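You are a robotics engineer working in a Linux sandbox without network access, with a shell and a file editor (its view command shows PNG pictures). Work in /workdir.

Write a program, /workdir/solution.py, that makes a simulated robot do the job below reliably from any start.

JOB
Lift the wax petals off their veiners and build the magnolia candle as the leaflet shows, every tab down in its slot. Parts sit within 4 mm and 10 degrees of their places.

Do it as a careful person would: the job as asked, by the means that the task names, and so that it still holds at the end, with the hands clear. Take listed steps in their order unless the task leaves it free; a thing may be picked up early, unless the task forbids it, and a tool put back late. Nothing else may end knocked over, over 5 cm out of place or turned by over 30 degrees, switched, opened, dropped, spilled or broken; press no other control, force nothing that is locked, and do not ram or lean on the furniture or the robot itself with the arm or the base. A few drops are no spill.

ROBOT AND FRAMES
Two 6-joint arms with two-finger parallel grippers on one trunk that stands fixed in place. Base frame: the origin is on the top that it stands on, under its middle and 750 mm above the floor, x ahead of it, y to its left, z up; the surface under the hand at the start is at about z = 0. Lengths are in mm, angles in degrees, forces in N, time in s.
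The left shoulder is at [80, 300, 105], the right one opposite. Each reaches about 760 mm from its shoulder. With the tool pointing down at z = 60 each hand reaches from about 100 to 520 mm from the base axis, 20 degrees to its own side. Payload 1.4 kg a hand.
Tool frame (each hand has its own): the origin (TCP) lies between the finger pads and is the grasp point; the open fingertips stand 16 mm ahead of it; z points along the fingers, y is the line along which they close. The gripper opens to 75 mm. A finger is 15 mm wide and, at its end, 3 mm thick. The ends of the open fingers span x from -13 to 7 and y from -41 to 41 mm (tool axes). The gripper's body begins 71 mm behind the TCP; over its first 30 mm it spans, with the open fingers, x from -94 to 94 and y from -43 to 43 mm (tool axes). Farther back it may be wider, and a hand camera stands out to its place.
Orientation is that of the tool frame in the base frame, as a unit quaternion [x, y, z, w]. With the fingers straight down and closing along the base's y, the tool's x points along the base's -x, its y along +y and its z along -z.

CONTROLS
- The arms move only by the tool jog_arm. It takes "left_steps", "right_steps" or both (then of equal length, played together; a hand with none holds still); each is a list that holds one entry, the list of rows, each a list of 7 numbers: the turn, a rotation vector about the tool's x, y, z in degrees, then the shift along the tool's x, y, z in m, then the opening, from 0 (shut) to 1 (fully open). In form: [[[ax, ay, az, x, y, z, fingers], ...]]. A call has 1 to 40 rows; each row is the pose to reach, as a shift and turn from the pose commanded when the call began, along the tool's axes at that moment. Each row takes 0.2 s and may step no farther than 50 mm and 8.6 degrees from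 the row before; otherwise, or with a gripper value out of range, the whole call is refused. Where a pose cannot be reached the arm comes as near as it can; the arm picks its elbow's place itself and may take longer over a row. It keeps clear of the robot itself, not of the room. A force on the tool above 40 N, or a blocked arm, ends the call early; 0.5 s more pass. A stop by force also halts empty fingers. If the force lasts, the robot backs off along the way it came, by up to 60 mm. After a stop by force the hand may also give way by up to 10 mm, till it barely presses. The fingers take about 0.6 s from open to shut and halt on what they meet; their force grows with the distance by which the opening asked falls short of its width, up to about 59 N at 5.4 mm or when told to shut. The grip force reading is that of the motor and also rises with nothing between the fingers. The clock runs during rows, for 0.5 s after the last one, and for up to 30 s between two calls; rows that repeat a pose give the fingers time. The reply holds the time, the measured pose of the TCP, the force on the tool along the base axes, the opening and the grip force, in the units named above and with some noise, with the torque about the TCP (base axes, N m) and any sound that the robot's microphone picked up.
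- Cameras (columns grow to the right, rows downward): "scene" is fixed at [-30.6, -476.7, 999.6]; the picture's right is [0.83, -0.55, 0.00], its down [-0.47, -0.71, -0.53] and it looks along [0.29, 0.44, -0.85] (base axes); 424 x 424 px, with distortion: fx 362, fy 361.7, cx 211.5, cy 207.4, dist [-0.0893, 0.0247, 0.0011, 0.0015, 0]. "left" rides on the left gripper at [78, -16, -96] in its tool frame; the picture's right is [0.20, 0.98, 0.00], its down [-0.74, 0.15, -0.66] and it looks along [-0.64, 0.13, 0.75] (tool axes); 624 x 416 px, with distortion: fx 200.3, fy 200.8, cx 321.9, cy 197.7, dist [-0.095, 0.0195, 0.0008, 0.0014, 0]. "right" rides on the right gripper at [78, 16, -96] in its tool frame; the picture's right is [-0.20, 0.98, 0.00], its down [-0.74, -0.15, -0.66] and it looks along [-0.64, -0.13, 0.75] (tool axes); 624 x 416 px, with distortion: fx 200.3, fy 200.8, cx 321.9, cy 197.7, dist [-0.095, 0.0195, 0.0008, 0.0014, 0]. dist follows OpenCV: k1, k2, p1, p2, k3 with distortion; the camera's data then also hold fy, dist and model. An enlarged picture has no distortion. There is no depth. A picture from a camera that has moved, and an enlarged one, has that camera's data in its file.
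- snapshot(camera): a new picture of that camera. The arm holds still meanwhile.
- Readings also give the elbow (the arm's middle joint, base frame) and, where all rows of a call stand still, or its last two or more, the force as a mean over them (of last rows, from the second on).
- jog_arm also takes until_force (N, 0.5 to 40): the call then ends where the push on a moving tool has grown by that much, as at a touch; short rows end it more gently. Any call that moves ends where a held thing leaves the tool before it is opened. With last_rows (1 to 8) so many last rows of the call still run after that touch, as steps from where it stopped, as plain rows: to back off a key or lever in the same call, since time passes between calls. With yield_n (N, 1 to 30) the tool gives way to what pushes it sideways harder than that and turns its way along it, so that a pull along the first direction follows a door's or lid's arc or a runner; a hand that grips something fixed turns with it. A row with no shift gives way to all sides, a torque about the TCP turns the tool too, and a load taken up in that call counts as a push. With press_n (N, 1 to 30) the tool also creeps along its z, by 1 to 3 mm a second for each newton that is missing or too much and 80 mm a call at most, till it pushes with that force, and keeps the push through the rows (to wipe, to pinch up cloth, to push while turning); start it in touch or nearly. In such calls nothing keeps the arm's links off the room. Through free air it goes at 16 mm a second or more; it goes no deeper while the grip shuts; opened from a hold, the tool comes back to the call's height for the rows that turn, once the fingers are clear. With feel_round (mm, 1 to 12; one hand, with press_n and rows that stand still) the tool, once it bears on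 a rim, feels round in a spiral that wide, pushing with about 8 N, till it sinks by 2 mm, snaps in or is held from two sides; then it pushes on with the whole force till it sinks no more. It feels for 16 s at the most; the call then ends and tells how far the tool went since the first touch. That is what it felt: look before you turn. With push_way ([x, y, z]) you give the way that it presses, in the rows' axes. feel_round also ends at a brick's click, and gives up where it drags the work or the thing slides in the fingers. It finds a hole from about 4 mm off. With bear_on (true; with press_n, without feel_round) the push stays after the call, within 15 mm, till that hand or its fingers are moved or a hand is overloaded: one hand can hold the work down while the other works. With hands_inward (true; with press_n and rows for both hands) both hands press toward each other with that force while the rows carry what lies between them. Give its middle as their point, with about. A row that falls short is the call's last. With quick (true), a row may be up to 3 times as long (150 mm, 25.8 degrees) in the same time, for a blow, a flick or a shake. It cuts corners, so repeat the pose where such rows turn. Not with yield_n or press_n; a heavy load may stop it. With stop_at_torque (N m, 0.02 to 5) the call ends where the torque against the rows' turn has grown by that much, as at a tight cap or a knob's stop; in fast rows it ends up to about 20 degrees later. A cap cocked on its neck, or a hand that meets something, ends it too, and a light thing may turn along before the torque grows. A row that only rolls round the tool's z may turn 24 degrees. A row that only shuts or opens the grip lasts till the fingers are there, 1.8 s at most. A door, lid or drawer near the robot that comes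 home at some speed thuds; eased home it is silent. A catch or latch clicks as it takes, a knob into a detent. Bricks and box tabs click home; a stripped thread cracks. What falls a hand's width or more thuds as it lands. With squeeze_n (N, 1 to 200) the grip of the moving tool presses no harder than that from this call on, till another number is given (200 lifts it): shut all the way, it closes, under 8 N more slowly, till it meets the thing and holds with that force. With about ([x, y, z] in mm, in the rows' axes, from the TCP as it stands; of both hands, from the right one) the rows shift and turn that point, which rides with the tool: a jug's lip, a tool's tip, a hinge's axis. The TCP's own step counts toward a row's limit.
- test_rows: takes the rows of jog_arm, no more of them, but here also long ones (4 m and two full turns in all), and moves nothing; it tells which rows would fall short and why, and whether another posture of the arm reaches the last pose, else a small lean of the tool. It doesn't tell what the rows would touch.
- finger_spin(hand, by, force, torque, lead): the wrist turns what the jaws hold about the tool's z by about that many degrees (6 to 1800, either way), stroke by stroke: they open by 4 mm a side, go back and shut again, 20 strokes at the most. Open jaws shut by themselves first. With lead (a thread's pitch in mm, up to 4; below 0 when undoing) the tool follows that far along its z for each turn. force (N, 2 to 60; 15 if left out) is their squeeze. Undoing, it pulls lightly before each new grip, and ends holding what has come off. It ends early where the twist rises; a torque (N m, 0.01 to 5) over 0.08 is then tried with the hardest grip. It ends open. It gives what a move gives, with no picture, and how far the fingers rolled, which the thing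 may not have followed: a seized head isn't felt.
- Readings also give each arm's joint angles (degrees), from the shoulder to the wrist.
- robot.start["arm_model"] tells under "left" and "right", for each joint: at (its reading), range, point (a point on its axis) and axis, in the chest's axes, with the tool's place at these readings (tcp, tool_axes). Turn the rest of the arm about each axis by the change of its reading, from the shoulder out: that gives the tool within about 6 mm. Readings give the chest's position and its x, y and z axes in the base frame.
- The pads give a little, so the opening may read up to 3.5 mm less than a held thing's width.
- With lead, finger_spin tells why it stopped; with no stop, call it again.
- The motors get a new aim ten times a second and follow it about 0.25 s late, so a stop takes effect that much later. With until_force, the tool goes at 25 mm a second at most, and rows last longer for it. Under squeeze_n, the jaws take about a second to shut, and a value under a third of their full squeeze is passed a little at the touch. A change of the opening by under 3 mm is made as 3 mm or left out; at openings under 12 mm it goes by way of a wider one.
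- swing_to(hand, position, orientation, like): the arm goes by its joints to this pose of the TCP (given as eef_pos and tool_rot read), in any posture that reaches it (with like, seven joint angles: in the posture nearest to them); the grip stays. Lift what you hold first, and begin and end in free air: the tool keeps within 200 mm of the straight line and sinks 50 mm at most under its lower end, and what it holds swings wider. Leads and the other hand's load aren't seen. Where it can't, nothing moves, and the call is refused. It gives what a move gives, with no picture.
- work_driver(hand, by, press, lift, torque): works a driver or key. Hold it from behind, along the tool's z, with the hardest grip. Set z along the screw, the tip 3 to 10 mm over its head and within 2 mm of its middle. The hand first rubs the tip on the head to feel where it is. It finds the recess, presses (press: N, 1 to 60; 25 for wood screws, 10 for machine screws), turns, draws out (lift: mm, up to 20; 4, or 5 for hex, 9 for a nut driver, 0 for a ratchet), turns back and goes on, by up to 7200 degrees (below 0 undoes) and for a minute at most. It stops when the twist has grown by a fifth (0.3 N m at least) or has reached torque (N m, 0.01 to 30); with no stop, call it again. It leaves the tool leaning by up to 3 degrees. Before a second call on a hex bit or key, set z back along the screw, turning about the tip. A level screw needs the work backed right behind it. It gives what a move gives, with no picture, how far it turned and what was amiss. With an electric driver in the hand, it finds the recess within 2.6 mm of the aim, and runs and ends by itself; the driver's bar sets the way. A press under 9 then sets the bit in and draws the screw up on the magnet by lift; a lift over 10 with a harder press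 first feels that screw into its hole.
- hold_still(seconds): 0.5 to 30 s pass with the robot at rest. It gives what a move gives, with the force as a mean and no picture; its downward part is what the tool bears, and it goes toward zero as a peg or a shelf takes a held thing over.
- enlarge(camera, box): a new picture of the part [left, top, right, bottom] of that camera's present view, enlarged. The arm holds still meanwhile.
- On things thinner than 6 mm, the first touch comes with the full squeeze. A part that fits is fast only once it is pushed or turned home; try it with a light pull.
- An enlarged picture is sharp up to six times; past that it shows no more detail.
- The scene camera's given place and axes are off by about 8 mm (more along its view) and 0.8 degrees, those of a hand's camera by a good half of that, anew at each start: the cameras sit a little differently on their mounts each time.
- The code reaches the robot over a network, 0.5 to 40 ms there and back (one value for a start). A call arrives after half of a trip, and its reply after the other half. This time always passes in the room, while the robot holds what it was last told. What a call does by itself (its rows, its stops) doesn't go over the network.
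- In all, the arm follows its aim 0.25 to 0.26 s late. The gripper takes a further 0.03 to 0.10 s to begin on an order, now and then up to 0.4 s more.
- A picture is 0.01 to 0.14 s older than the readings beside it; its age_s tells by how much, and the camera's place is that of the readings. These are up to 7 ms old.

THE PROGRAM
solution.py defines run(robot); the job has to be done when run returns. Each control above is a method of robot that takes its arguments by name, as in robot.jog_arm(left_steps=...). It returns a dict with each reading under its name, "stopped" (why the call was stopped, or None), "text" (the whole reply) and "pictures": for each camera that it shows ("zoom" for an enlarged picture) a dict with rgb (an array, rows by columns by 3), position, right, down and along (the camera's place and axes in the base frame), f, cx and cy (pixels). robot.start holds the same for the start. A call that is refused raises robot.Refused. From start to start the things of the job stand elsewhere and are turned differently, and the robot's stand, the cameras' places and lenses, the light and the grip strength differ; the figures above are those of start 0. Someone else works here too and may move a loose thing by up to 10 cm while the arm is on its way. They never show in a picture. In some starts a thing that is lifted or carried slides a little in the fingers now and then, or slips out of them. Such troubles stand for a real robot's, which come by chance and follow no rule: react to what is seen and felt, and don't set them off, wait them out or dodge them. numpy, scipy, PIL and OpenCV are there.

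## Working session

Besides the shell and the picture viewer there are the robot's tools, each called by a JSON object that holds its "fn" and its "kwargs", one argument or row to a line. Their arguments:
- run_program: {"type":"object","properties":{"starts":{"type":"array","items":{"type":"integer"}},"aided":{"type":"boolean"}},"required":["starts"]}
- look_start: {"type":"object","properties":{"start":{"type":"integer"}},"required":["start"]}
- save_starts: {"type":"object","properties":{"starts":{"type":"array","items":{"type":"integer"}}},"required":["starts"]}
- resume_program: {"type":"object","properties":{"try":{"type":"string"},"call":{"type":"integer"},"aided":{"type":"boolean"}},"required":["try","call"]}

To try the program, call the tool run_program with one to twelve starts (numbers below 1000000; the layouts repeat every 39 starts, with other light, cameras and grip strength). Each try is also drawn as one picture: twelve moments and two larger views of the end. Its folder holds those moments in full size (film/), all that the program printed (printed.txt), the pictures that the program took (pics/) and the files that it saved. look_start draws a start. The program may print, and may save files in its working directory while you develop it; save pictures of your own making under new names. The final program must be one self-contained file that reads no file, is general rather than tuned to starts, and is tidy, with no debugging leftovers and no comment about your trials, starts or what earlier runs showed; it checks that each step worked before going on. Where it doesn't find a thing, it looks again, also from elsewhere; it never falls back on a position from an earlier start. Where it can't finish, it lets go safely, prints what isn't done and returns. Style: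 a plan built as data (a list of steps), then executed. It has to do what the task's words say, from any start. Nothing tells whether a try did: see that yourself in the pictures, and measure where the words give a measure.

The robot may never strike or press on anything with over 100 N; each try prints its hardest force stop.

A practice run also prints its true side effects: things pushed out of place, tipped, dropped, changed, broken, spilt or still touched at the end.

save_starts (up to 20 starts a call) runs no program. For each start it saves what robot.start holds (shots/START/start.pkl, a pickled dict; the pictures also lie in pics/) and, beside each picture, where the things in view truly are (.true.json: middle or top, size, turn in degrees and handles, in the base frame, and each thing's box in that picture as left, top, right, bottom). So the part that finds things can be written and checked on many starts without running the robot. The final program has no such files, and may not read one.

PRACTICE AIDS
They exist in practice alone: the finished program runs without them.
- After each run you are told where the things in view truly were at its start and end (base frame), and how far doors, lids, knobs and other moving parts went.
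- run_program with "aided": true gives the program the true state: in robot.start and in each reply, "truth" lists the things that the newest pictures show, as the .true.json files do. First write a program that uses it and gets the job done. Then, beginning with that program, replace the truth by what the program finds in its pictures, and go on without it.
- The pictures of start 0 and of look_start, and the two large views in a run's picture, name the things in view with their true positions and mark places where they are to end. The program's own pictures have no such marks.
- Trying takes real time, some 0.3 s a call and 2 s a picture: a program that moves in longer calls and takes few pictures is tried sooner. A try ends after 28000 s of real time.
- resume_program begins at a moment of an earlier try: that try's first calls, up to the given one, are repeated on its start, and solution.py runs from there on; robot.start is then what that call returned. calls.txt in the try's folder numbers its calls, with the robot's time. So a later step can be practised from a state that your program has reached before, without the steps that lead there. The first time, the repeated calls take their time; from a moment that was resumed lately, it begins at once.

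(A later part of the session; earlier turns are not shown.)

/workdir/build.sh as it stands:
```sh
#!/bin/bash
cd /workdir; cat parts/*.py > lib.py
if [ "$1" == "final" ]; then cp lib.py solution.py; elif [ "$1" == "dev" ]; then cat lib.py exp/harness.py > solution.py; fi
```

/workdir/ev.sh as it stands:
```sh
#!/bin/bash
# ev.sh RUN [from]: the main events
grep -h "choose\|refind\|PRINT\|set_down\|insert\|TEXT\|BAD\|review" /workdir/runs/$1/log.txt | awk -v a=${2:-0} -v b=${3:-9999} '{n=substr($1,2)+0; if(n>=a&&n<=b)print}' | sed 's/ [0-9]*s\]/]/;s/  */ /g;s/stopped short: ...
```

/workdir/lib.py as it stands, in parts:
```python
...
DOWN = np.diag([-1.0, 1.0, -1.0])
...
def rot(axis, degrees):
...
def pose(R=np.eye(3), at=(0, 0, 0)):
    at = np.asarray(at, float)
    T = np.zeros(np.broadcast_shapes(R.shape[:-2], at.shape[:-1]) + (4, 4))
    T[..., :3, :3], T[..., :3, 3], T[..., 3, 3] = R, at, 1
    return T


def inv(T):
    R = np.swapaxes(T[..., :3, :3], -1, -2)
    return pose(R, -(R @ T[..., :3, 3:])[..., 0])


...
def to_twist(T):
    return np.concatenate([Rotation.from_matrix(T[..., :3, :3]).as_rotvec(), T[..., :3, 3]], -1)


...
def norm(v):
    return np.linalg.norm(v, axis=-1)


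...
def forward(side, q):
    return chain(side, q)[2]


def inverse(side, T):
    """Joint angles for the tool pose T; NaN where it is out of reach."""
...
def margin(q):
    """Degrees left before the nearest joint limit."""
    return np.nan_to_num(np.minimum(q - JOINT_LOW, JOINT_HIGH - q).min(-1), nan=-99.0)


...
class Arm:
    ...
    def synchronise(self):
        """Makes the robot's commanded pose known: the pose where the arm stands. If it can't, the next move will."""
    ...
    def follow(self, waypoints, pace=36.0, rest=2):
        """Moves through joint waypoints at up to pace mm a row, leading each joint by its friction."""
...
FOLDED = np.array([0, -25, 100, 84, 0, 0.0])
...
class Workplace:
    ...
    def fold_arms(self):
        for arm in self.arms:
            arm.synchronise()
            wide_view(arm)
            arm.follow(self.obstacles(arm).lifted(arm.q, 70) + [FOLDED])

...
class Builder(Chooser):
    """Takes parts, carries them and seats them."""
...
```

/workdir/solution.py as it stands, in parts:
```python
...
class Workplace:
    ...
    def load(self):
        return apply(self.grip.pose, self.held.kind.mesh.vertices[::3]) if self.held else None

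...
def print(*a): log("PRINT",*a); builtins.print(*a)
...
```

{"fn": "run_program", "kwargs": {
  "starts": [1,3,4,5,6,7,8,12],
  "aided": true
}}

```text
start 1: the program ran to its end; ended at 1205 s after 775 calls; force stops 0; side effects: none; picture: runs/034_start1/film.png
truly, at the start (base frame, mm): large white petal middle [168.0, 114.0, 2.0], turned 175.0 degrees; large white petal middle [139.0, 198.0, 2.0], turned 155.0 degrees; large white petal middle [168.0, 401.0, 2.0], turned 38.0 degrees; large white petal middle [480.0, 334.0, 2.0], turned 89.0 degrees; large white petal middle [452.0, 145.0, 2.0], turned 121.0 degrees; small pink petal middle [223.0, -61.0, 2.0], turned -167.0 degrees; small pink petal middle [231.0, 15.0, 2.0], turned -96.0 degrees; small pink petal middle [131.0, -182.0, 2.0], turned -81.0 degrees; small pink petal middle [409.0, -66.0, 2.0], turned 20.0 degrees; small pink petal middle [463.0, -398.0, 2.0], turned -65.0 degrees; yellow candle heart middle [253.0, -378.0, 26.0], turned -134.0 degrees; large casting veiner middle [399.0, 330.0, 19.0], turned 0.0 degrees; large casting veiner middle [399.0, 245.0, 19.0], turned 0.0 degrees; peg block middle [395.0, -325.0, 8.0], turned -90.0 degrees; small casting veiner middle [392.0, -240.0, 22.0], turned 0.0 degrees; large casting veiner middle [274.0, 300.0, 19.0], turned 0.0 degrees
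truly, at the end (base frame, mm): large white petal middle [385.0, 81.0, 39.0], turned 36.0 degrees; large white petal middle [316.0, 103.0, 39.0], turned 108.0 degrees; large white petal middle [316.0, -14.0, 39.0], turned -108.0 degrees; large white petal middle [385.0, 9.0, 39.0], turned -36.0 degrees; large white petal middle [274.0, 45.0, 39.0], turned 180.0 degrees; small pink petal middle [306.0, 24.0, 52.0], turned -144.0 degrees; small pink petal middle [306.0, 66.0, 52.0], turned 144.0 degrees; small pink petal middle [347.0, 11.0, 52.0], turned -72.0 degrees; small pink petal middle [346.0, 79.0, 52.0], turned 72.0 degrees; small pink petal middle [371.0, 45.0, 52.0], turned 0.0 degrees; yellow candle heart middle [335.0, 45.0, 50.0], turned 44.0 degrees; large casting veiner middle [274.0, 385.0, 19.0], turned 0.0 degrees; small casting veiner middle [267.0, -295.0, 22.0], turned 0.0 degrees; large casting veiner middle [274.0, 300.0, 19.0], turned 0.0 degrees; small casting veiner middle [267.0, -210.0, 22.0], turned 0.0 degrees; large casting veiner middle [274.0, 215.0, 19.0], turned 0.0 degrees
seat pink petal 3 of 5: the left arm stopped short: stopped in row 10 (left hand): the held thing left the tool; the commanded pose is now the measured one
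seat pink petal 5 of 5: the right arm stopped short: stopped in row 9 (right hand): the held thing left the tool; the commanded pose is now the measured one
The magnolia candle is built.

start 3: the program ran to its end; ended at 1015 s after 658 calls; force stops 0; side effects: none; picture: runs/034_start3/film.png
truly, at the start (base frame, mm): large white petal middle [273.0, 126.0, 27.0], turned 3.0 degrees; large white petal middle [240.0, 209.0, 27.0], turned -7.0 degrees; large white petal middle [374.0, 338.0, 2.0], turned 60.0 degrees; large white petal middle [212.0, 13.0, 2.0], turned 121.0 degrees; large white petal middle [463.0, -27.0, 2.0], turned -77.0 degrees; small pink petal middle [460.0, -370.0, 2.0], turned -167.0 degrees; small pink petal middle [465.0, -146.0, 2.0], turned 95.0 degrees; small pink petal middle [353.0, -173.0, 2.0], turned -171.0 degrees; small pink petal middle [197.0, -372.0, 2.0], turned -104.0 degrees; small pink petal middle [181.0, -95.0, 2.0], turned 79.0 degrees; yellow candle heart middle [445.0, -284.0, 26.0], turned -85.0 degrees; small casting veiner middle [392.0, -255.0, 22.0], turned 0.0 degrees; small casting veiner middle [392.0, -340.0, 22.0], turned 0.0 degrees; large casting veiner middle [399.0, 230.0, 19.0], turned 0.0 degrees; large casting veiner middle [274.0, 285.0, 19.0], turned 0.0 degrees; small casting veiner middle [267.0, -310.0, 22.0], turned 0.0 degrees
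truly, at the end (base frame, mm): large white petal middle [316.0, 3.0, 39.0], turned 108.0 degrees; large white petal middle [274.0, -55.0, 39.0], turned -180.0 degrees; large white petal middle [316.0, -113.0, 39.0], turned -108.0 degrees; large white petal middle [385.0, -19.0, 39.0], turned 36.0 degrees; large white petal middle [385.0, -91.0, 39.0], turned -36.0 degrees; small pink petal middle [346.0, -89.0, 52.0], turned -72.0 degrees; small pink petal middle [306.0, -34.0, 52.0], turned 144.0 degrees; small pink petal middle [371.0, -55.0, 52.0], turned 0.0 degrees; small pink petal middle [346.0, -21.0, 52.0], turned 72.0 degrees; small pink petal middle [306.0, -76.0, 52.0], turned -144.0 degrees; yellow candle heart middle [335.0, -55.0, 50.0], turned -48.0 degrees; small casting veiner middle [267.0, -395.0, 22.0], turned 0.0 degrees; small casting veiner middle [267.0, -310.0, 22.0], turned 0.0 degrees; large casting veiner middle [274.0, 285.0, 19.0], turned 0.0 degrees; peg block middle [395.0, -425.0, 8.0], turned -90.0 degrees; large casting veiner middle [230.0, 211.0, 19.0], turned -7.0 degrees
seat pink petal 3 of 5: the right arm stopped short: None
The magnolia candle is built.

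start 4: the program ran to its end; ended at 1006 s after 633 calls; force stops 0; side effects: none; picture: runs/034_start4/film.png
truly, at the start (base frame, mm): large white petal middle [413.0, 190.0, 2.0], turned 49.0 degrees; large white petal middle [400.0, 470.0, 2.0], turned -29.0 degrees; large white petal middle [188.0, 489.0, 7.0], turned -104.0 degrees; large white petal middle [418.0, 293.0, 2.0], turned -134.0 degrees; large white petal middle [327.0, 366.0, 27.0], turned -4.0 degrees; small pink petal middle [443.0, -229.0, 2.0], turned -119.0 degrees; small pink petal middle [401.0, -17.0, 2.0], turned 86.0 degrees; small pink petal middle [392.0, -350.0, 2.0], turned 175.0 degrees; small pink petal middle [433.0, -134.0, 2.0], turned 40.0 degrees; small pink petal middle [100.0, 32.0, 2.0], turned 84.0 degrees; yellow candle heart middle [103.0, -157.0, 26.0], turned -82.0 degrees; large casting veiner middle [349.0, 295.0, 19.0], turned 0.0 degrees; peg block middle [345.0, -275.0, 8.0], turned -90.0 degrees; large casting veiner middle [317.0, 366.0, 19.0], turned -4.0 degrees; small casting veiner middle [342.0, -190.0, 22.0], turned 0.0 degrees; large casting veiner middle [224.0, 265.0, 19.0], turned 0.0 degrees
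truly, at the end (base frame, mm): large white petal middle [335.0, 131.0, 39.0], turned 36.0 degrees; large white petal middle [266.0, 37.0, 39.0], turned -108.0 degrees; large white petal middle [266.0, 153.0, 39.0], turned 108.0 degrees; large white petal middle [223.0, 95.0, 39.0], turned 180.0 degrees; large white petal middle [335.0, 59.0, 39.0], turned -36.0 degrees; small pink petal middle [256.0, 116.0, 52.0], turned 144.0 degrees; small pink petal middle [256.0, 74.0, 52.0], turned -144.0 degrees; small pink petal middle [296.0, 129.0, 52.0], turned 72.0 degrees; small pink petal middle [297.0, 61.0, 52.0], turned -72.0 degrees; small pink petal middle [321.0, 95.0, 52.0], turned 0.0 degrees; yellow candle heart middle [285.0, 95.0, 50.0], turned -45.0 degrees; large casting veiner middle [156.0, 447.0, 19.0], turned 6.0 degrees; large casting veiner middle [224.0, 350.0, 19.0], turned 0.0 degrees; small casting veiner middle [217.0, -245.0, 22.0], turned 0.0 degrees; large casting veiner middle [318.0, 367.0, 19.0], turned -5.0 degrees; peg block middle [345.0, -275.0, 8.0], turned -90.0 degrees
seat pink petal 1 of 5: the pink petal isn't where it was
The magnolia candle is built.

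start 5: the program ran to its end; ended at 979 s after 652 calls; force stops 0; side effects: none; picture: runs/034_start5/film.png
truly, at the start (base frame, mm): large white petal middle [323.0, -38.0, 2.0], turned -121.0 degrees; large white petal middle [303.0, 92.0, 27.0], turned 2.0 degrees; large white petal middle [505.0, 156.0, 2.0], turned 166.0 degrees; large white petal middle [116.0, 147.0, 2.0], turned 93.0 degrees; large white petal middle [167.0, 11.0, 2.0], turned 158.0 degrees; small pink petal middle [343.0, -283.0, 2.0], turned -166.0 degrees; small pink petal middle [540.0, -510.0, 2.0], turned 148.0 degrees; small pink petal middle [142.0, -473.0, 2.0], turned 121.0 degrees; small pink petal middle [428.0, -601.0, 2.0], turned 162.0 degrees; small pink petal middle [544.0, -401.0, 2.0], turned 108.0 degrees; yellow candle heart middle [335.0, -435.0, 26.0], turned -33.0 degrees; small casting veiner middle [267.0, -495.0, 22.0], turned 0.0 degrees; large casting veiner middle [274.0, 185.0, 19.0], turned 0.0 degrees; large casting veiner middle [399.0, 130.0, 19.0], turned 0.0 degrees; small casting veiner middle [267.0, -410.0, 22.0], turned 0.0 degrees; large casting veiner middle [293.0, 92.0, 19.0], turned 2.0 degrees
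truly, at the end (base frame, mm): large white petal middle [316.0, -214.0, 39.0], turned -108.0 degrees; large white petal middle [385.0, -119.0, 39.0], turned 36.0 degrees; large white petal middle [385.0, -191.0, 39.0], turned -36.0 degrees; large white petal middle [274.0, -155.0, 39.0], turned -180.0 degrees; large white petal middle [316.0, -97.0, 39.0], turned 108.0 degrees; small pink petal middle [306.0, -176.0, 52.0], turned -144.0 degrees; small pink petal middle [306.0, -134.0, 52.0], turned 144.0 degrees; small pink petal middle [347.0, -121.0, 52.0], turned 72.0 degrees; small pink petal middle [371.0, -155.0, 52.0], turned 0.0 degrees; small pink petal middle [346.0, -189.0, 52.0], turned -72.0 degrees; yellow candle heart middle [335.0, -155.0, 50.0], turned -150.0 degrees; small casting veiner middle [267.0, -410.0, 22.0], turned 0.0 degrees; small casting veiner middle [267.0, -495.0, 22.0], turned 0.0 degrees; small casting veiner middle [267.0, -325.0, 22.0], turned 0.0 degrees; large casting veiner middle [274.0, 185.0, 19.0], turned 0.0 degrees; small casting veiner middle [392.0, -440.0, 22.0], turned 0.0 degrees
The magnolia candle is built.

start 6: the program ran to its end; ended at 1077 s after 713 calls; force stops 0; side effects: none; picture: runs/034_start6/film.png
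truly, at the start (base frame, mm): large white petal middle [171.0, 188.0, 2.0], turned 53.0 degrees; large white petal middle [456.0, 35.0, 2.0], turned 97.0 degrees; large white petal middle [238.0, 385.0, 27.0], turned 16.0 degrees; large white petal middle [440.0, 177.0, 2.0], turned 101.0 degrees; large white petal middle [304.0, 480.0, 2.0], turned 147.0 degrees; small pink petal middle [435.0, -76.0, 2.0], turned -110.0 degrees; small pink petal middle [559.0, -354.0, 2.0], turned -131.0 degrees; small pink petal middle [499.0, -228.0, 2.0], turned -103.0 degrees; small pink petal middle [197.0, 32.0, 2.0], turned -116.0 degrees; small pink petal middle [146.0, -54.0, 2.0], turned -135.0 degrees; yellow candle heart middle [470.0, -267.0, 26.0], turned -179.0 degrees; large casting veiner middle [399.0, 330.0, 19.0], turned 0.0 degrees; large casting veiner middle [399.0, 245.0, 19.0], turned 0.0 degrees; peg block middle [395.0, -325.0, 8.0], turned -90.0 degrees; small casting veiner middle [392.0, -240.0, 22.0], turned 0.0 degrees; large casting veiner middle [274.0, 300.0, 19.0], turned 0.0 degrees
truly, at the end (base frame, mm): large white petal middle [385.0, 9.0, 39.0], turned -36.0 degrees; large white petal middle [316.0, 104.0, 39.0], turned 108.0 degrees; large white petal middle [316.0, -14.0, 39.0], turned -108.0 degrees; large white petal middle [385.0, 81.0, 39.0], turned 36.0 degrees; large white petal middle [274.0, 45.0, 39.0], turned -180.0 degrees; small pink petal middle [306.0, 24.0, 52.0], turned -144.0 degrees; small pink petal middle [346.0, 11.0, 52.0], turned -72.0 degrees; small pink petal middle [346.0, 79.0, 52.0], turned 72.0 degrees; small pink petal middle [371.0, 45.0, 52.0], turned 0.0 degrees; small pink petal middle [306.0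, 66.0, 52.0], turned 144.0 degrees; yellow candle heart middle [335.0, 45.0, 50.0], turned 41.0 degrees; large casting veiner middle [229.0, 382.0, 19.0], turned 16.0 degrees; large casting veiner middle [274.0, 300.0, 19.0], turned 0.0 degrees; small casting veiner middle [267.0, -295.0, 22.0], turned 0.0 degrees; large casting veiner middle [274.0, 215.0, 19.0], turned 0.0 degrees; small casting veiner middle [267.0, -210.0, 22.0], turned 0.0 degrees
seat pink petal 1 of 5: the right arm stopped short: stopped in row 7 (right hand): the held thing left the tool; the commanded pose is now the measured one
The magnolia candle is built.

start 7: the program ran to its end; ended at 1244 s after 786 calls; force stops 0; side effects: none; picture: runs/034_start7/film.png
truly, at the start (base frame, mm): large white petal middle [263.0, -11.0, 10.0], turned 90.0 degrees; large white petal middle [128.0, -112.0, 2.0], turned -155.0 degrees; large white petal middle [250.0, 206.0, 18.0], turned 49.0 degrees; large white petal middle [457.0, -242.0, 2.0], turned 74.0 degrees; large white petal middle [477.0, 197.0, 2.0], turned -70.0 degrees; small pink petal middle [186.0, -284.0, 2.0], turned -153.0 degrees; small pink petal middle [125.0, -431.0, 2.0], turned 63.0 degrees; small pink petal middle [170.0, -542.0, 2.0], turned -13.0 degrees; small pink petal middle [494.0, -525.0, 2.0], turned 116.0 degrees; small pink petal middle [448.0, -385.0, 2.0], turned -175.0 degrees; yellow candle heart middle [354.0, -579.0, 26.0], turned -129.0 degrees; small casting veiner middle [267.0, -495.0, 22.0], turned 0.0 degrees; large casting veiner middle [263.0, 217.0, 19.0], turned 28.0 degrees; large casting veiner middle [399.0, 130.0, 19.0], turned 0.0 degrees; small casting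 veiner middle [267.0, -410.0, 22.0], turned 0.0 degrees; large casting veiner middle [274.0, 100.0, 19.0], turned 0.0 degrees
truly, at the end (base frame, mm): large white petal middle [316.0, -97.0, 39.0], turned 108.0 degrees; large white petal middle [385.0, -191.0, 39.0], turned -36.0 degrees; large white petal middle [385.0, -119.0, 39.0], turned 36.0 degrees; large white petal middle [273.0, -155.0, 39.0], turned -180.0 degrees; large white petal middle [316.0, -213.0, 39.0], turned -108.0 degrees; small pink petal middle [306.0, -134.0, 52.0], turned 144.0 degrees; small pink petal middle [347.0, -121.0, 52.0], turned 72.0 degrees; small pink petal middle [371.0, -155.0, 52.0], turned 0.0 degrees; small pink petal middle [306.0, -176.0, 52.0], turned -144.0 degrees; small pink petal middle [346.0, -189.0, 52.0], turned -72.0 degrees; yellow candle heart middle [335.0, -155.0, 50.0], turned 92.0 degrees; large casting veiner middle [265.0, 219.0, 19.0], turned 26.0 degrees; small casting veiner middle [267.0, -410.0, 22.0], turned 0.0 degrees; small casting veiner middle [267.0, -495.0, 22.0], turned 0.0 degrees; small casting veiner middle [267.0, -325.0, 22.0], turned 0.0 degrees; small casting veiner middle [380.0, -451.0, 22.0], turned -1.0 degrees
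move any white petal out of the flower's way: something is in the right hand's way
seat white petal 4 of 5: something is in the left hand's way
seat white petal 4 of 5: the fingers missed the white petal
seat pink petal 3 of 5: the right arm stopped short: None
seat pink petal 5 of 5: something is in the right hand's way
The magnolia candle is built.

start 8: the program ran to its end; ended at 1050 s after 679 calls; force stops 0; side effects: none; picture: runs/034_start8/film.png
truly, at the start (base frame, mm): large white petal middle [460.0, -46.0, 2.0], turned -4.0 degrees; large white petal middle [284.0, 100.0, 27.0], turned 0.0 degrees; large white petal middle [148.0, 3.0, 2.0], turned -128.0 degrees; large white petal middle [466.0, 47.0, 9.0], turned -178.0 degrees; large white petal middle [405.0, 167.0, 6.0], turned 59.0 degrees; small pink petal middle [170.0, -188.0, 2.0], turned -173.0 degrees; small pink petal middle [477.0, -255.0, 2.0], turned 20.0 degrees; small pink petal middle [280.0, -576.0, 2.0], turned 153.0 degrees; small pink petal middle [186.0, -504.0, 2.0], turned 83.0 degrees; small pink petal middle [334.0, -248.0, 2.0], turned 63.0 degrees; yellow candle heart middle [125.0, -478.0, 26.0], turned -159.0 degrees; small casting veiner middle [392.0, -355.0, 22.0], turned 0.0 degrees; small casting veiner middle [267.0, -325.0, 22.0], turned 0.0 degrees; large casting veiner middle [439.0, 152.0, 19.0], turned -29.0 degrees; small casting veiner middle [392.0, -440.0, 22.0], turned 0.0 degrees; flower base middle [335.0, -155.0, 18.0], turned -90.0 degrees
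truly, at the end (base frame, mm): large white petal middle [385.0, -119.0, 39.0], turned 36.0 degrees; large white petal middle [385.0, -191.0, 39.0], turned -36.0 degrees; large white petal middle [316.0, -97.0, 39.0], turned 108.0 degrees; large white petal middle [316.0, -214.0, 39.0], turned -108.0 degrees; large white petal middle [274.0, -155.0, 39.0], turned -180.0 degrees; small pink petal middle [306.0, -134.0, 52.0], turned 144.0 degrees; small pink petal middle [371.0, -155.0, 52.0], turned 0.0 degrees; small pink petal middle [306.0, -176.0, 52.0], turned -144.0 degrees; small pink petal middle [346.0, -189.0, 52.0], turned -72.0 degrees; small pink petal middle [346.0, -121.0, 52.0], turned 72.0 degrees; yellow candle heart middle [335.0, -155.0, 50.0], turned 40.0 degrees; small casting veiner middle [267.0, -410.0, 22.0], turned 0.0 degrees; small casting veiner middle [267.0, -495.0, 22.0], turned 0.0 degrees; small casting veiner middle [267.0, -325.0, 22.0], turned 0.0 degrees; large casting veiner middle [274.0, 185.0, 19.0], turned 0.0 degrees; small casting veiner middle [392.0, -440.0, 22.0], turned 0.0 degrees
seat white petal 5 of 5: something is in the left hand's way
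seat white petal 5 of 5: something is in the left hand's way
seat white petal 5 of 5: the white petal can't be made out between the fingers
seat pink petal 1 of 5: something is in the right hand's way
The magnolia candle is built.

start 12: the program ran to its end; ended at 953 s after 559 calls; force stops 0; side effects: none; picture: runs/034_start12/film.png
truly, at the start (base frame, mm): large white petal middle [414.0, 98.0, 2.0], turned -151.0 degrees; large white petal middle [45.0, 158.0, 2.0], turned -154.0 degrees; large white petal middle [361.0, 453.0, 2.0], turned 69.0 degrees; large white petal middle [141.0, 142.0, 2.0], turned -106.0 degrees; large white petal middle [457.0, 278.0, 4.0], turned -137.0 degrees; small pink petal middle [406.0, -140.0, 2.0], turned 174.0 degrees; small pink petal middle [244.0, -413.0, 2.0], turned 145.0 degrees; small pink petal middle [116.0, -114.0, 2.0], turned 155.0 degrees; small pink petal middle [274.0, 118.0, 2.0], turned 90.0 degrees; small pink petal middle [413.0, -8.0, 2.0], turned 70.0 degrees; yellow candle heart middle [338.0, -125.0, 26.0], turned -36.0 degrees; large casting veiner middle [414.0, 304.0, 19.0], turned -25.0 degrees; small casting veiner middle [342.0, -290.0, 22.0], turned 0.0 degrees; large casting veiner middle [349.0, 195.0, 19.0], turned 0.0 degrees; peg block middle [345.0, -375.0, 8.0], turned -90.0 degrees; small casting veiner middle [342.0, -205.0, 22.0], turned 0.0 degrees
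truly, at the end (base frame, mm): large white petal middle [335.0, 31.0, 39.0], turned 36.0 degrees; large white petal middle [61.0, 176.0, 2.0], turned -157.0 degrees; large white petal middle [335.0, -41.0, 39.0], turned -36.0 degrees; large white petal middle [266.0, -64.0, 39.0], turned -108.0 degrees; large white petal middle [266.0, 53.0, 39.0], turned 108.0 degrees; small pink petal middle [244.0, -413.0, 2.0], turned 145.0 degrees; small pink petal middle [116.0, -114.0, 2.0], turned 155.0 degrees; small pink petal middle [130.0, 27.0, 2.0], turned 92.0 degrees; small pink petal middle [331.0, 355.0, 2.0], turned -119.0 degrees; small casting veiner middle [217.0, -345.0, 22.0], turned 0.0 degrees; large casting veiner middle [224.0, 335.0, 19.0], turned 0.0 degrees; small casting veiner middle [217.0, -260.0, 22.0], turned 0.0 degrees; peg block middle [345.0, -375.0, 8.0], turned -90.0 degrees; large casting veiner middle [224.0, 250.0, 19.0], turned 0.0 degrees; small casting veiner middle [342.0, -290.0, 22.0], turned 0.0 degrees; small casting veiner middle [217.0, -175.0, 22.0], turned 0.0 degrees
seat white petal 4 of 5: the left arm stopped short: None
seat white petal 4 of 5: the left arm stopped short: None
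seat white petal 4 of 5: there is no free way for the left arm
seat white petal 5 of 5: the left arm stopped short: stopped in row 12 (left hand): the arm was blocked (arm near the robot's body); the commanded pose is now the measured one
seat white petal 5 of 5: there is no free way for the left arm
seat white petal 5 of 5: the right arm stopped short: None
seat white petal 5 of 5: the left arm stopped short: None
seat white petal 5 of 5: the right arm stopped short: stopped in row 11 (right hand): the arm was blocked (arm near the robot's body); the commanded pose is now the measured one
seat white petal 5 of 5: there is no free way for the left arm
seat white petal 5 of 5: there is no free way for the left arm
seat white petal 5 of 5: the left arm stopped short: None
seat white petal 5 of 5: the right arm stopped short: None
seat white petal 5 of 5: there is no free way for the left arm
seat white petal 5 of 5: there is no free way for the left arm
seat white petal 5 of 5: there is no free way for the left arm
seat white petal 5 of 5: there is no free way for the left arm
seat white petal 5 of 5: there is no free way for the left arm
seat white petal 5 of 5: there is no free way for the left arm
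seat white petal 5 of 5: the right arm stopped short: None
Not done: seat white petal 5 of 5; check the white petals; seat heart 1 of 1; seat pink petal 1 of 5; seat pink petal 2 of 5; seat pink petal 3 of 5; seat pink petal 4 of 5; seat pink petal 5 of 5; check the whole flower
```

```bash
cd /workdir; W=170 ./ev.sh 034_start12 | grep -v "^\[[0-9]*\] review" | head -90
```

```text
[126] C pink None [408 -39 8] left B phi 58 side 0 cost 8 left 6.5
[139] set_down [351 368 7] yaw -120 tilt 59 roll 0.0
[147] C pink None [280 90 9] left B phi 60 side 0 TAB cost 9 left 7.1
[158] set_down [134 -0 7] yaw 90 tilt 59 roll 0.0
[201] C white None [445 103 10] left B phi 8 side 0 cost 5 left 5.4
[214] insert 0 white left B phi 8 side 0
[229] C white None [154 166 13] left A phi 24 side 0 cost 4 left 4.3
[238] insert 3 white left A phi 24 side 0
[257] C white None [359 423 12] left A phi 40 side 0 cost 3 left 3.2
[267] insert 4 white left A phi 40 side -0
[307] C white None [ 75 169 14] left B phi 39 side 0 TAB cost 6 left 2.2
[309] TEXT left hand out of reach, approached as far as the arm can: row 7 (row 7: the arm would meet the robot's body; short by 14 mm and 1 degrees)
[310] PRINT seat white 4 of 5: the left arm stopped short: None
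[317] C white None [ 75 170 14] left B phi 58 side -8 PUSH [76 0 0] cost 7 left 2.2
[321] TEXT left hand out of reach, approached as far as the arm can: row 1 (row 1: the arm would meet the robot's body; short by 3 mm and 1 degrees)
[322] PRINT seat white 4 of 5: the left arm stopped short: None
[330] C white None [ 75 170 14 ] left A phi 67 side 0 TAB cost 8 left 2.2
[330] PRINT seat white 4 of 5: there is no free way for the left arm
[337] C white None [482 292 11] left B phi 39 side 20 TAB cost 8 left 2.2
[350] set_down [166 109 11] yaw 150 tilt 39 roll 0.0
[357] C white None [166 112 13] left B phi 0 side 0 cost 2 left 2.2
[365] insert 1 white left B phi 0 side 0
[385] C white None [ 75 170 14] left A phi 58 side -8 PUSH [-32 -18 0 ] cost 8 left 1.1
[386] TEXT left hand out of reach, approached as far as the arm can: row 12 (row 12: the arm would meet the robot's body; short by 8 mm and 0 degrees)
[387] PRINT seat white 5 of 5: the left arm stopped short: stopped in row 12 (left hand): the arm was blocked (arm near the robot's body)
[395] C white None [ 75 169 14] left B phi 29 side -19 PUSH [ 38 -65 0 ] cost 8 left 1.1
[395] PRINT seat white 5 of 5: there is no free way for the left arm
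[402] C white None [ 75 170 14] right B phi 39 side -20 TAB cost 9 left 1.1
[406] TEXT right hand out of reach, approached as far as the arm can: row 16 (row 16: the arm would meet the robot's body; short by 8 mm and 1 degrees)
[407] PRINT seat white 5 of 5: the right arm stopped short: None
[414] C white None [ 75 174 18] left A phi 39 side 1 PUSH [32 18 0 ] cost 11 left 1.1
[429] TEXT left hand out of reach, approached as far as the arm can: row 3 (row 3: the arm would meet the robot's body; short by 5 mm and 0 degrees)
[430] PRINT seat white 5 of 5: the left arm stopped short: None
[442] C white None [ 92 185 14] right B phi 39 side -20 TAB cost 10 left 1.1
[443] TEXT right hand out of reach, approached as far as the arm can: row 10 (row 10: the arm would meet the robot's body; short by 4 mm and 0 degrees)
[444] PRINT seat white 5 of 5: the right arm stopped short: stopped in row 11 (right hand): the arm was blocked (arm near the robot's body)
[453] C white None [ 91 185 14] left B phi 30 side -20 PUSH [ 65 -38 0 ] cost 11 left 1.1
[453] PRINT seat white 5 of 5: there is no free way for the left arm
[460] C white None [ 91 186 14] left A phi 59 side -7 PUSH [-65 -38 0 ] cost 12 left 1.1
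[460] PRINT seat white 5 of 5: there is no free way for the left arm
[467] C white None [ 91 186 14] left B phi 30 side -20 PUSH [-39 -23 0 ] cost 13 left 1.1
[471] TEXT left hand out of reach, approached as far as the arm can: row 1 (row 1: the arm would meet the robot's body; short by 13 mm and 1 degrees)
[472] PRINT seat white 5 of 5: the left arm stopped short: None
[479] C white None [ 91 186 14] right B phi 39 side -20 TAB cost 14 left 1.1
[483] TEXT right hand out of reach, approached as far as the arm can: row 12 (row 12: the arm would meet the robot's body; short by 14 mm and 1 degrees)
[484] PRINT seat white 5 of 5: the right arm stopped short: None
[493] C white None [ 91 185 14] left A phi 59 side -7 PUSH [-65 -38 0 ] cost 15 left 1.1
[493] PRINT seat white 5 of 5: there is no free way for the left arm
[499] TEXT left hand out of reach, approached as far as the arm can: row 8 (row 8: the arm would meet the robot's body; short by 11 mm and 8 degrees)
[501] TEXT left hand out of reach, approached as far as the arm can: row 2 (row 2: the arm would meet the robot's body; short by 15 mm and 6 degrees)
[503] TEXT left hand out of reach, approached as far as the arm can: row 2 (row 2: the arm would meet the robot's body; short by 5 mm and 5 degrees)
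[509] C white None [ 91 187 14] left B phi 30 side -20 PUSH [ 33 -58 0 ] cost 17 left 1.1
[512] PRINT seat white 5 of 5: there is no free way for the left arm
[520] C white None [ 91 186 14 ] left B phi 55 side -19 TAB cost 17 left 1.1
[520] PRINT seat white 5 of 5: there is no free way for the left arm
[527] C white None [ 91 186 14] left B phi 38 side 1 PUSH [67 0 0] cost 17 left 1.1
[527] PRINT seat white 5 of 5: there is no free way for the left arm
[534] C white None [ 91 186 14] left B phi 30 side -20 PUSH [ 65 -38 0 ] cost 19 left 1.1
[534] PRINT seat white 5 of 5: there is no free way for the left arm
[541] C white None [ 91 186 14] left A phi 59 side -7 PUSH [-32 -18 0 ] cost 19 left 1.1
[541] PRINT seat white 5 of 5: there is no free way for the left arm
[547] TEXT left hand out of reach, approached as far as the arm can: row 5 (row 5: the arm would meet the robot's body; short by 28 mm and 5 degrees)
[550] C white None [ 91 186 14] right B phi 39 side -20 TAB cost 21 left 1.1
[555] TEXT right hand out of reach, approached as far as the arm can: row 10 (row 10: the arm would meet the robot's body; short by 23 mm and 2 degrees)
[556] PRINT seat white 5 of 5: the right arm stopped short: None
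[559] PRINT Not done: seat white 5 of 5; check the whites; seat heart 1 of 1; seat pink 1 of 5; seat pink 2 of 5; seat pink 3 of 5; seat pink 4 of 5; seat pink 5 of 5; ch
```

View /workdir/runs/034_start12/film.png

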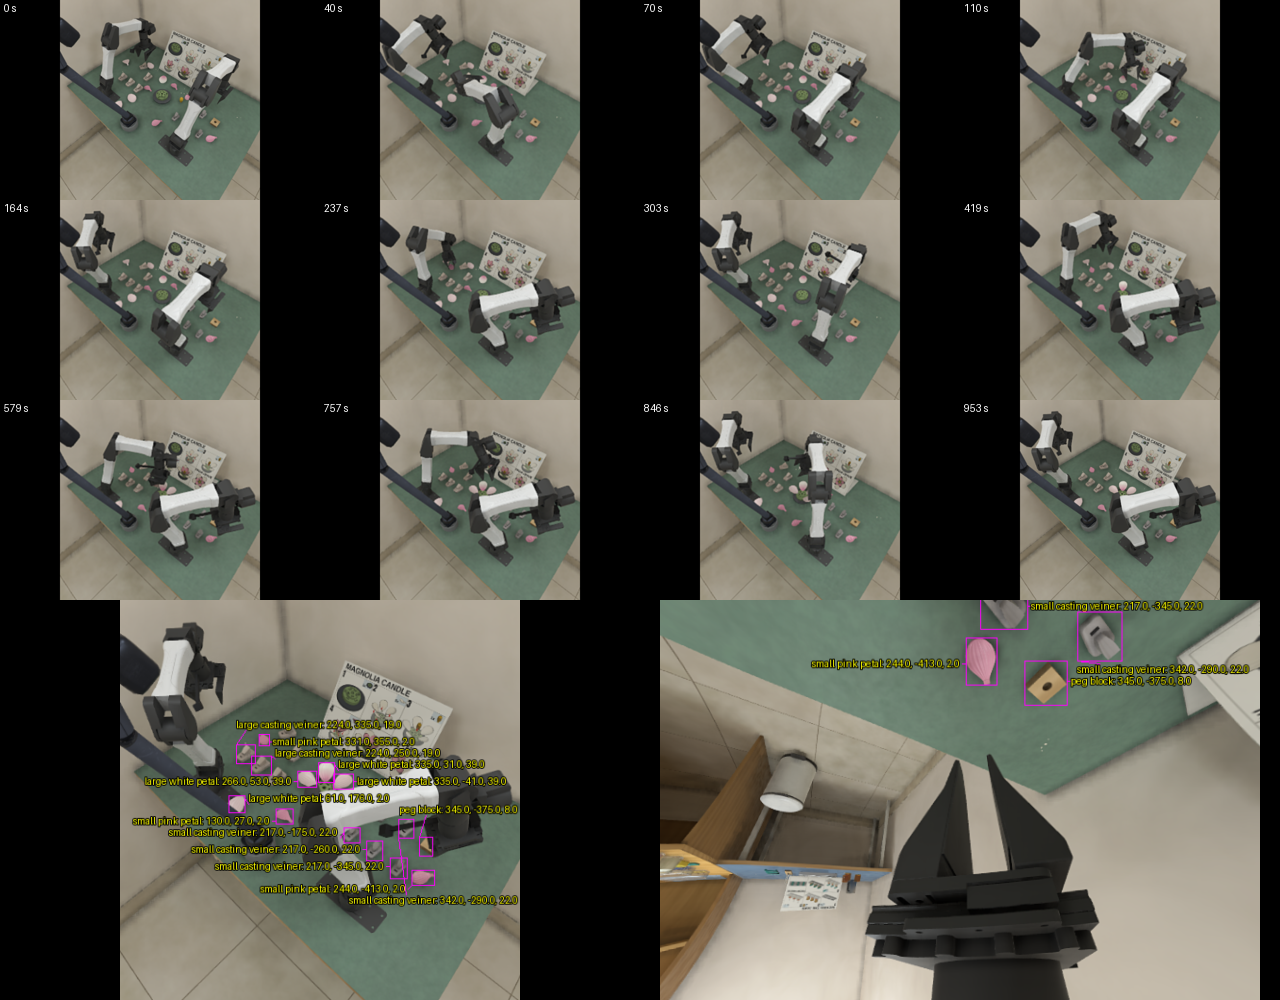

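```bash
cd /workdir && ls -t exp | head -30; ls runs/028_start0; head -c 1500 runs/028_start0/printed.txt; grep -l test_rows exp/* src/* 2>/dev/null
```

```text
harness.py
q9.py
stats.py
q8.py
q7.py
body2.pkl
q6.py
q5.py
q4.py
lag.pkl
q3.py
q2.py
q1.py
mock.py
r5.py
r4.py
ed.py
st.py
p1.py
r3.py
r2.py
white2.npy
pink2.npy
shapefit2.py
t7.py
r1.py
replay.py
t6.py
t5.py
fits_h.pkl
body.pkl
calls.txt
film
film.png
pics
printed.txt
solution.py
every row is in reach
every row is in reach
every row is in reach
left hand would fall short: row 18, 19, 20, 21, 22, 23, 24, 25, 26, 27, 28 (row 18: the arm would meet the robot's body; short by 6.0 mm and 0.0 degrees; no clear posture reaches the last pose from here; it does with the tool turned by [25.0, 14.0, 9.0] degrees about the base axes)
every row is in reach
every row is in reach
```

```bash
cd /workdir && tail -n 32 runs/028_start0/solution.py; cat exp/st.py; python3 - <<'E'
import pickle,json
s=pickle.load(open('shots/0/start.pkl','rb'))
print(s.keys())
print(json.dumps(s['arm_model'],default=lambda x:x.tolist())[:1800])
E
```

```text
        except Setback as setback:
            print(f"{step.name}: {setback}")
    return False


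def run(robot):
    builder = Builder(robot)
    for done, step in enumerate(PLAN):
        if not carry_out(builder, step):
            carry_out(builder, Step("back off", Builder.back_off))
            carry_out(builder, PLAN[-1])
            print("Not done: " + "; ".join(step.name for step in PLAN[done:-1]))
            return
    print("The magnolia candle is built.")
def run(robot):
    import pickle,re
    b=Builder(robot);b.fold_arms();arm=b.arms[0];r=np.random.default_rng(0);out=[]
    arm.follow([np.array([-20,0,80,70,0,0.])])
    while len(out)<1200:
        p=np.array([r.uniform(70,300),r.uniform(-150,520),r.uniform(15,130)])
        if min(norm(p[:2]-[60,300])-20,norm(p[:2]))>r.uniform(150,260): continue
        T=pose(rot('z',r.uniform(0,360))@rot('y',r.uniform(0,45))@DOWN@rot('z',r.uniform(0,360)),p)
        q=inverse(1,T);hi=inverse(1,raised(T,100))
        if margin(q)<3 or margin(hi)<3 or abs(q[0])>125: continue
        mid=np.r_[hi[0],0,80,70,0,hi[5]/2]
        Q=np.r_[np.linspace(arm.command,mid,7)[1:],np.linspace(mid,hi,11)[1:],np.linspace(hi,q,13)[1:]]
        tw=to_twist(inv(forward(1,arm.command))@forward(1,Q));o=r.choice([.3,.7,.9])
        try: t=robot.test_rows(left_steps=[np.c_[np.degrees(tw[:,:3]),tw[:,3:]/1000,np.full(len(Q),o)].tolist()])['text']
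        except robot.Refused as e: t='REF'+str(e)
        out.append((Q,o,t))
    pickle.dump(out,open('body.pkl','wb'))
    for x in out[:6]: print(x[2][:500])
import sys,pickle,base64,os;sys.path.insert(0,'/workdir')
os.system('cd /workdir; cat parts/*.py exp/harness.py > /tmp/dev.py');sys.path.insert(0,'/tmp')
import dev
from dev import *
dev.log=lambda *a:None
def state(run,call):
    f=open('/workdir/runs/%s/states.pkl'%run,'rb');S={}
    try:
        while 1: c,b=pickle.load(f);S[c]=b
    except EOFError: pass
    c=max(k for k in S if k<=call)
    class R: start=None
    return dev._load(R,base64.b64encode(S[c]))[0]
def showmap(b,arm,centre,half=120,without=(),marks=()):
    h=b.obstacles(arm,without).heights;im=cv2.applyColorMap(np.uint8(np.clip(h*3,0,255)),cv2.COLORMAP_JET)
    im=cv2.resize(im,None,fx=12,fy=12,interpolation=cv2.INTER_NEAREST)
    for p in marks: cv2.circle(im,tuple(np.int32((p[:2]-CORNER)*3)[::-1].tolist()),2,(255,255,255),-1)
    i,j=np.int32((np.array(centre[:2])-CORNER)*3);return im[max(i-half*3,0):i+half*3,j-half*3:j+half*3][::-1,::-1]
g_=dev._g
dict_keys(['stopped', 'text', 'time_s', 'left_eef_pos', 'left_tool_rot', 'left_wrist_force', 'left_moment', 'left_gripper_width', 'left_gripper_force', 'left_joint angles', 'left_elbow', 'right_eef_pos', 'right_tool_rot', 'right_wrist_force', 'right_moment', 'right_gripper_width', 'right_gripper_force', 'right_joint angles', 'right_elbow', 'chest position', 'chest axes', 'pictures', 'arm_model'])
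{"left": {"at": [0.59, 24.98, 0.0, 73.58, 81.65, 89.26, 0.82], "range": [[-148.0, 173.0], [-88.0, 118.0], [0.0, 0.0], [2.0, 175.0], [-88.0, 88.0], [2.0, 178.0], [-118.0, 118.0]], "point": [[60.0, 300.0, -40.9], [80.0, 299.8, 0.0], [80.0, 299.8, 0.0], [191.5, 298.6, 239.3], [442.7, 296.1, 262.2], [481.9, 295.7, 188.1], [442.3, 295.6, 152.9]], "axis": [[0.0, 0.0, -1.0], [0.0102, 0.9999, 0.0], [0.0, 0.0, 0.0], [0.0102, 0.9999, 0.0], [0.0102, 0.9999, 0.0], [0.9999, -0.0102, -0.0036], [0.0038, 0.0128, 0.9999]], "slides": [false, false, false, false, false, false, false], "tcp": [397.8, 293.8, 22.1], "tool_axes": [[-1.0, -0.0041, 0.0038], [-0.0041, 0.9999, -0.0128], [-0.0038, -0.0128, -0.9999]]}, "right": {"at": [0.6, 25.09, 0.0, 73.75, 81.74, 89.39, 0.73], "range": [[-148.0, 173.0], [-88.0, 118.0], [0.0, 0.0], [2.0, 175.0], [-88.0, 88.0], [2.0, 178.0], [-118.0, 118.0]], "point": [[60.0, -300.0, -40.9], [80.0, -299.8, 0.0], [80.0, -299.8, 0.0], [191.9, -298.6, 239.1], [443.2, -296.0, 260.8], [482.0, -295.6, 186.4], [442.1, -295.6, 151.5]], "axis": [[0.0, 0.0, 1.0], [-0.0104, 0.9999, 0.0], [0.0, 0.0, 0.0], [-0.0104, 0.9999, 0.0], [-0.0104, 0.9999, 0.0], [-0.9999, -0.0104, 0.01], [-0.0101, 0.0105, -0.9999]], "slides": [false, false, false, false, false, false, false], "tcp": [396.8, -294.2, 20.9], "tool_axes": [[-0.9999, 0.0023, 0.0101], [0.0024, 0.9999, 0.0105], [-0.0101, 0.0105, -0.9999]]}}
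```

View /workdir/start0/pics/000_scene.png

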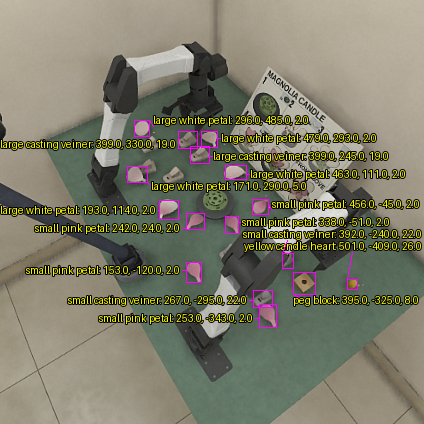

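```bash
cd /workdir/exp && ls -la body*.pkl; cat q6.py | head -40; python3 - <<'E'
import pickle,re,collections
for f in ('body.pkl','body2.pkl'):
    try: D=pickle.load(open(f,'rb'))
    except Exception as e: print(f,e);continue
    print(f,type(D),len(D))
    try:
        print(collections.Counter(re.sub(r'[-\d., ]+',' ',d[2])[:90] for d in D).most_common(12))
    except Exception as e: print(e)
E
```

```text
-rw-r--r-- 1 agent agent 1847720 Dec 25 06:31 body2.pkl
import sys,pickle,re;sys.path.insert(0,'/workdir')
from lib import *
from collections import Counter
D=pickle.load(open('../runs/028_start0/body.pkl','rb'))
free=[];bad=[];c=Counter()
for Q,o,t in D:
    m=re.search(r'\(row (\d+): ([^;]*); short by ([\d.]+) mm and ([\d.]+)',t)
    if not m: c[t[:30]]+=1;free+=[(q,o) for q in Q[8:]];continue
    k=int(m[1])-1;c[m[2]]+=1
    if 'body' in m[2]: bad.append((Q[k],o,float(m[3]),float(m[4])))
    free+=[(q,o) for q in Q[min(8,k):k]]
print(c,len(free),len(bad))
pickle.dump((free,bad),open('body2.pkl','wb'))
def seg(P,a,b):
    d=(b-a)[...,None,:];t=np.clip(((P-a[...,None,:])*d).sum(-1)/(d*d).sum(-1),0,1);return norm(P-a[...,None,:]-t[...,None]*d)
def feats(q,o):
    e,w,T=chain(1,q);P=apply(T,np.r_[finger_points(o*75),palm_points(1,o*75)])
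    sh=np.array([60,300,105.])+rot('z',q[0])@[20,0,0]
    A=np.r_[np.linspace(e,w,8),arm_points(1,q)[-4:]]
    return [seg(P,np.array([60,300,0.]),np.array([60,300,105.])).min(),seg(P,sh,e).min(),norm(P[:,:2]).min(),norm(A[:,:2]).min(),(norm(P[:,:2])+np.maximum(P[:,2]-50,0)).min(),seg(P[-8:],e,w).min()]
F=np.array([feats(*x) for x in free[::2]]);B=np.array([feats(*x[:2]) for x in bad])
np.set_printoptions(precision=0,suppress=True,linewidth=160)
print('free min',np.percentile(F,[0,.1,.5,2],axis=0))
for x,b in list(zip(bad,B))[:45]: print(x[0],x[2:],b,forward(1,x[0])[:3,3])
body.pkl [Errno 2] No such file or directory: 'body.pkl'
body2.pkl <class 'tuple'> 2
expected string or bytes-like object, got 'tuple'
```

```bash
cd /workdir/exp && python3 q6.py | cut -c1-150
```

```text
Counter({'every row is in reach': 912, "the arm would meet the robot's body": 274, 'joint 4 at its end (1 is at the shoulder)': 8, 'joint 6 at its end
free min [[50. 30.  1.  1. 50. 60.]
 [59. 37.  2.  7. 62. 62.]
 [68. 43.  4. 15. 74. 63.]
 [78. 53.  9. 24. 98. 65.]]
[-48. -38. 139.  74.  17. 104.] (6.0, 0.0) [ 68.  50. 217. 221. 300.  83.] [221. 257. 107.]
[  3. -37. 144.  41. -14.  21.] (9.0, 0.0) [ 63.  44. 326. 297. 377.  83.] [266. 287.  77.]
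[ 16. -41. 145.  39. -26.   5.] (9.0, 0.0) [ 64.  46. 302. 273. 370.  82.] [271. 287.  97.]
[ 33. -49. 144.  65.  -6.  72.] (9.0, 0.0) [ 67.  51. 332. 221. 404.  83.] [162. 397.  81.]
[-18. -38. 134.  69.  40.  -2.] (6.0, 0.0) [ 71.  32. 303. 304. 443.  72.] [202. 366. 139.]
[-102.    0.   80.   70.    0.   -6.] (26.0, 4.0) [264. 174.  17.  18. 205.  73.] [-14. -25. 241.]
[-97.  -3.  84.  71.   1.  60.] (17.0, 6.0) [311. 234.   1.  25. 217.  80.] [ 59. -35. 244.]
[-110.    0.   80.   70.    0.  -23.] (77.0, 10.0) [282. 193.  12.  40. 233.  76.] [-69. -11. 242.]
[-76. -39. 137.  55.   7.  -3.] (6.0, 0.0) [ 58.  41. 103. 109. 189.  80.] [119. 137. 101.]
[-46. -21. 138.  56. -15.   3.] (3.0, 0.0) [ 63.  41. 161. 242. 172.  78.] [141. 155.  57.]
[-88. -13. 147.  10.  -7.  97.] (11.0, 0.0) [215. 196.   4.  49.  50.  83.] [ 92. -29.  44.]
[115. -34. 134.  63. -37.  17.] (8.0, 0.0) [ 65.  41. 334. 217. 446.  75.] [ 82. 469. 122.]
[-14. -32. 135.  69.   0.  17.] (8.0, 0.0) [ 67.  31. 291. 306. 345.  73.] [181. 284.  87.]
[-103.    0.   80.   70.   -0.   29.] (23.0, 5.0) [271. 182.   8.  20. 204.  74.] [  2. -34. 243.]
[-46. -50. 139.  73.   2. -32.] (3.0, 0.0) [ 66.  49. 195. 223. 249.  78.] [117. 214.  98.]
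[ 73. -28. 133.  71.   8.  -4.] (4.0, 0.0) [ 77.  34. 319. 204. 446.  72.] [ 74. 421.  90.]
[-82. -34. 152.  49.  12.  55.] (7.0, 0.0) [ 88.  73. 128.  90. 158.  82.] [149. 170.  32.]
[-32. -40. 146.  66.   7. -97.] (10.0, 0.0) [ 77.  58. 156. 276. 254.  83.] [168. 207.  56.]
[-94. -14. 111.  70.  -4. 101.] (6.0, 2.0) [225. 201.  26.  13. 158.  83.] [ 74.  32. 153.]
[-100.    0.   80.   70.    0.   56.] (18.0, 5.0) [320. 232.   2.  20. 207.  80.] [ 36. -51. 250.]
[-79. -32. 154.  14.   0.   9.] (7.0, 0.0) [105. 100.  70.  88. 105.  83.] [114.  51.  45.]
[-80. -48. 146.  69.  25.  71.] (8.0, 0.0) [ 75.  57. 164. 122. 255.  80.] [185. 213. 103.]
[-86. -43. 157.  43.  30.  83.] (5.0, 0.0) [118. 102. 132.  90. 173.  83.] [192. 149.  70.]
[-100.    0.   80.   70.   -0.   -5.] (16.0, 3.0) [264. 173.  12.  18. 206.  73.] [ -3. -28. 241.]
[-95.   4. 127.  64.  18.  94.] (3.0, 0.0) [157. 140.  44.  26.  51.  83.] [134.  83.  42.]
[-99.   0.  80.  70.   0.  57.] (16.0, 5.0) [322. 235.   4.  21. 210.  80.] [ 39. -52. 251.]
[-115.    0.   80.   70.    0.   22.] (88.0, 19.0) [264. 174.  16.  61. 240.  73.] [-67. -11. 242.]
[-14. -34. 135.  63.   1.  18.] (4.0, 0.0) [ 68.  40. 289. 306. 347.  76.] [210. 279.  95.]
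[ -63.   19.  115.   51.  -36. -100.] (4.0, 0.0) [249. 231.  63. 192.  63.  83.] [ 87. -40.  45.]
[ 26. -47. 146.  66.  26.  42.] (4.0, 0.0) [ 76.  64. 354. 243. 456.  74.] [105. 434.  94.]
[ 36. -25. 142.  43. -23.  12.] (6.0, 0.0) [ 65.  47. 341. 247. 408.  82.] [250. 368.  56.]
[ 28. -29. 131.  76.  40. -24.] (3.0, 0.0) [ 72.  38. 306. 253. 424.  75.] [116. 435. 131.]
[-99.   2.  82.  71.   3.  33.] (9.0, 2.0) [269. 180.   7.  14. 195.  74.] [ 38. -33. 223.]
[-106.    0.   80.   70.   -0.  -11.] (53.0, 8.0) [268. 178.   6.  30. 200.  74.] [-41. -19. 241.]
[-100.    0.   80.   70.    0.   26.] (5.0, 1.0) [267. 177.   4.  19. 193.  73.] [ 18. -35. 243.]
[ 18. -40. 131.  84.  -5.  34.] (13.0, 1.0) [ 60.  41. 308. 267. 386.  66.] [133. 335. 120.]
[-101.    0.   80.   70.    0.   33.] (12.0, 3.0) [276. 187.   4.  18. 193.  75.] [ 17. -37. 244.]
[ 14. -19. 137.  66.   9.  20.] (4.0, 0.0) [ 73.  43. 346. 283. 391.  74.] [169. 369.  62.]
[-104.    0.   80.   70.    0.  -49.] (24.0, 2.0) [320. 243.   4.  24. 205.  82.] [-58. -27. 248.]
[ 44. -43. 148.  61. -37.   1.] (10.0, 0.0) [ 56.  38. 256. 198. 362.  73.] [200. 295.  81.]
[-98.   0.  80.  70.   0.  -4.] (4.0, 1.0) [263. 172.  17.  24. 214.  73.] [  9. -29. 241.]
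[-104.    0.   80.   70.    0.   45.] (34.0, 9.0) [296. 208.   3.  22. 196.  77.] [  9. -42. 247.]
[-101.    0.   80.   70.    0.   14.] (5.0, 1.0) [259. 169.  17.  19. 200.  72.] [  9. -30. 241.]
[-106.    0.   80.   70.    0.   21.] (38.0, 8.0) [263. 173.   9.  31. 213.  73.] [-19. -26. 242.]
[ 16. -49. 133.  76.  40.  -9.] (10.0, 0.0) [ 67.  27. 296. 271. 422.  70.] [117. 423. 157.]
```

```bash
cd /workdir && cat > /tmp/probe.py <<'E'
def run(robot):
    import pickle,re,time
    b=Builder(robot);b.fold_arms();arm,other=b.arms;r=np.random.default_rng(1);out=[]
    arm.follow([np.array([-20,0,80,70,0,0.])])
    t0=time.time()
    for turn in (0,-40):
        other.follow([FOLDED+[turn,0,0,0,0,0]]);arm.synchronise();n=0
        while n<1600:
            c=np.array([(60,300),(60,300),(0,0),(60,-300)][r.integers(4)])
            p=np.r_[c+rot('z',r.uniform(0,360))[:2,0]*r.uniform(70,230),r.uniform(12,60)]
            if p[0]<0 or norm(p[:2]-[60,300])<70: continue
            T=pose(rot('z',r.uniform(0,360))@rot('y',r.uniform(0,50))@DOWN@rot('z',r.uniform(0,360)),p)
            q=inverse(1,T)
            if margin(q)<3 or abs(q[0])>125: continue
            hi=inverse(1,pose(at=[r.uniform(60,140),0,r.uniform(40,110)])@T)
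            if margin(hi)<3: continue
            mid=np.r_[np.clip(hi[0],-80,80),0,80,70,0,hi[5]/2]
            Q=np.r_[np.linspace(arm.command,mid,7)[1:],np.linspace(mid,hi,11)[1:],np.linspace(hi,q,25)[1:]]
            tw=to_twist(inv(forward(1,arm.command))@forward(1,Q));o=r.choice([.2,.6,.9]);n+=1
            try: t=robot.test_rows(left_steps=[np.c_[np.degrees(tw[:,:3]),tw[:,3:]/1000,np.full(len(Q),o)].tolist()])['text']
            except robot.Refused as e: t='REF'+str(e)
            out.append((Q,o,t,other.q))
            if time.time()-t0>1500*(1+(turn!=0)): break
    pickle.dump(out,open('body.pkl','wb'))
    print(len(out),time.time()-t0)
E
./build.sh; cat lib.py /tmp/probe.py > solution.py
```

```text
(no output)
```

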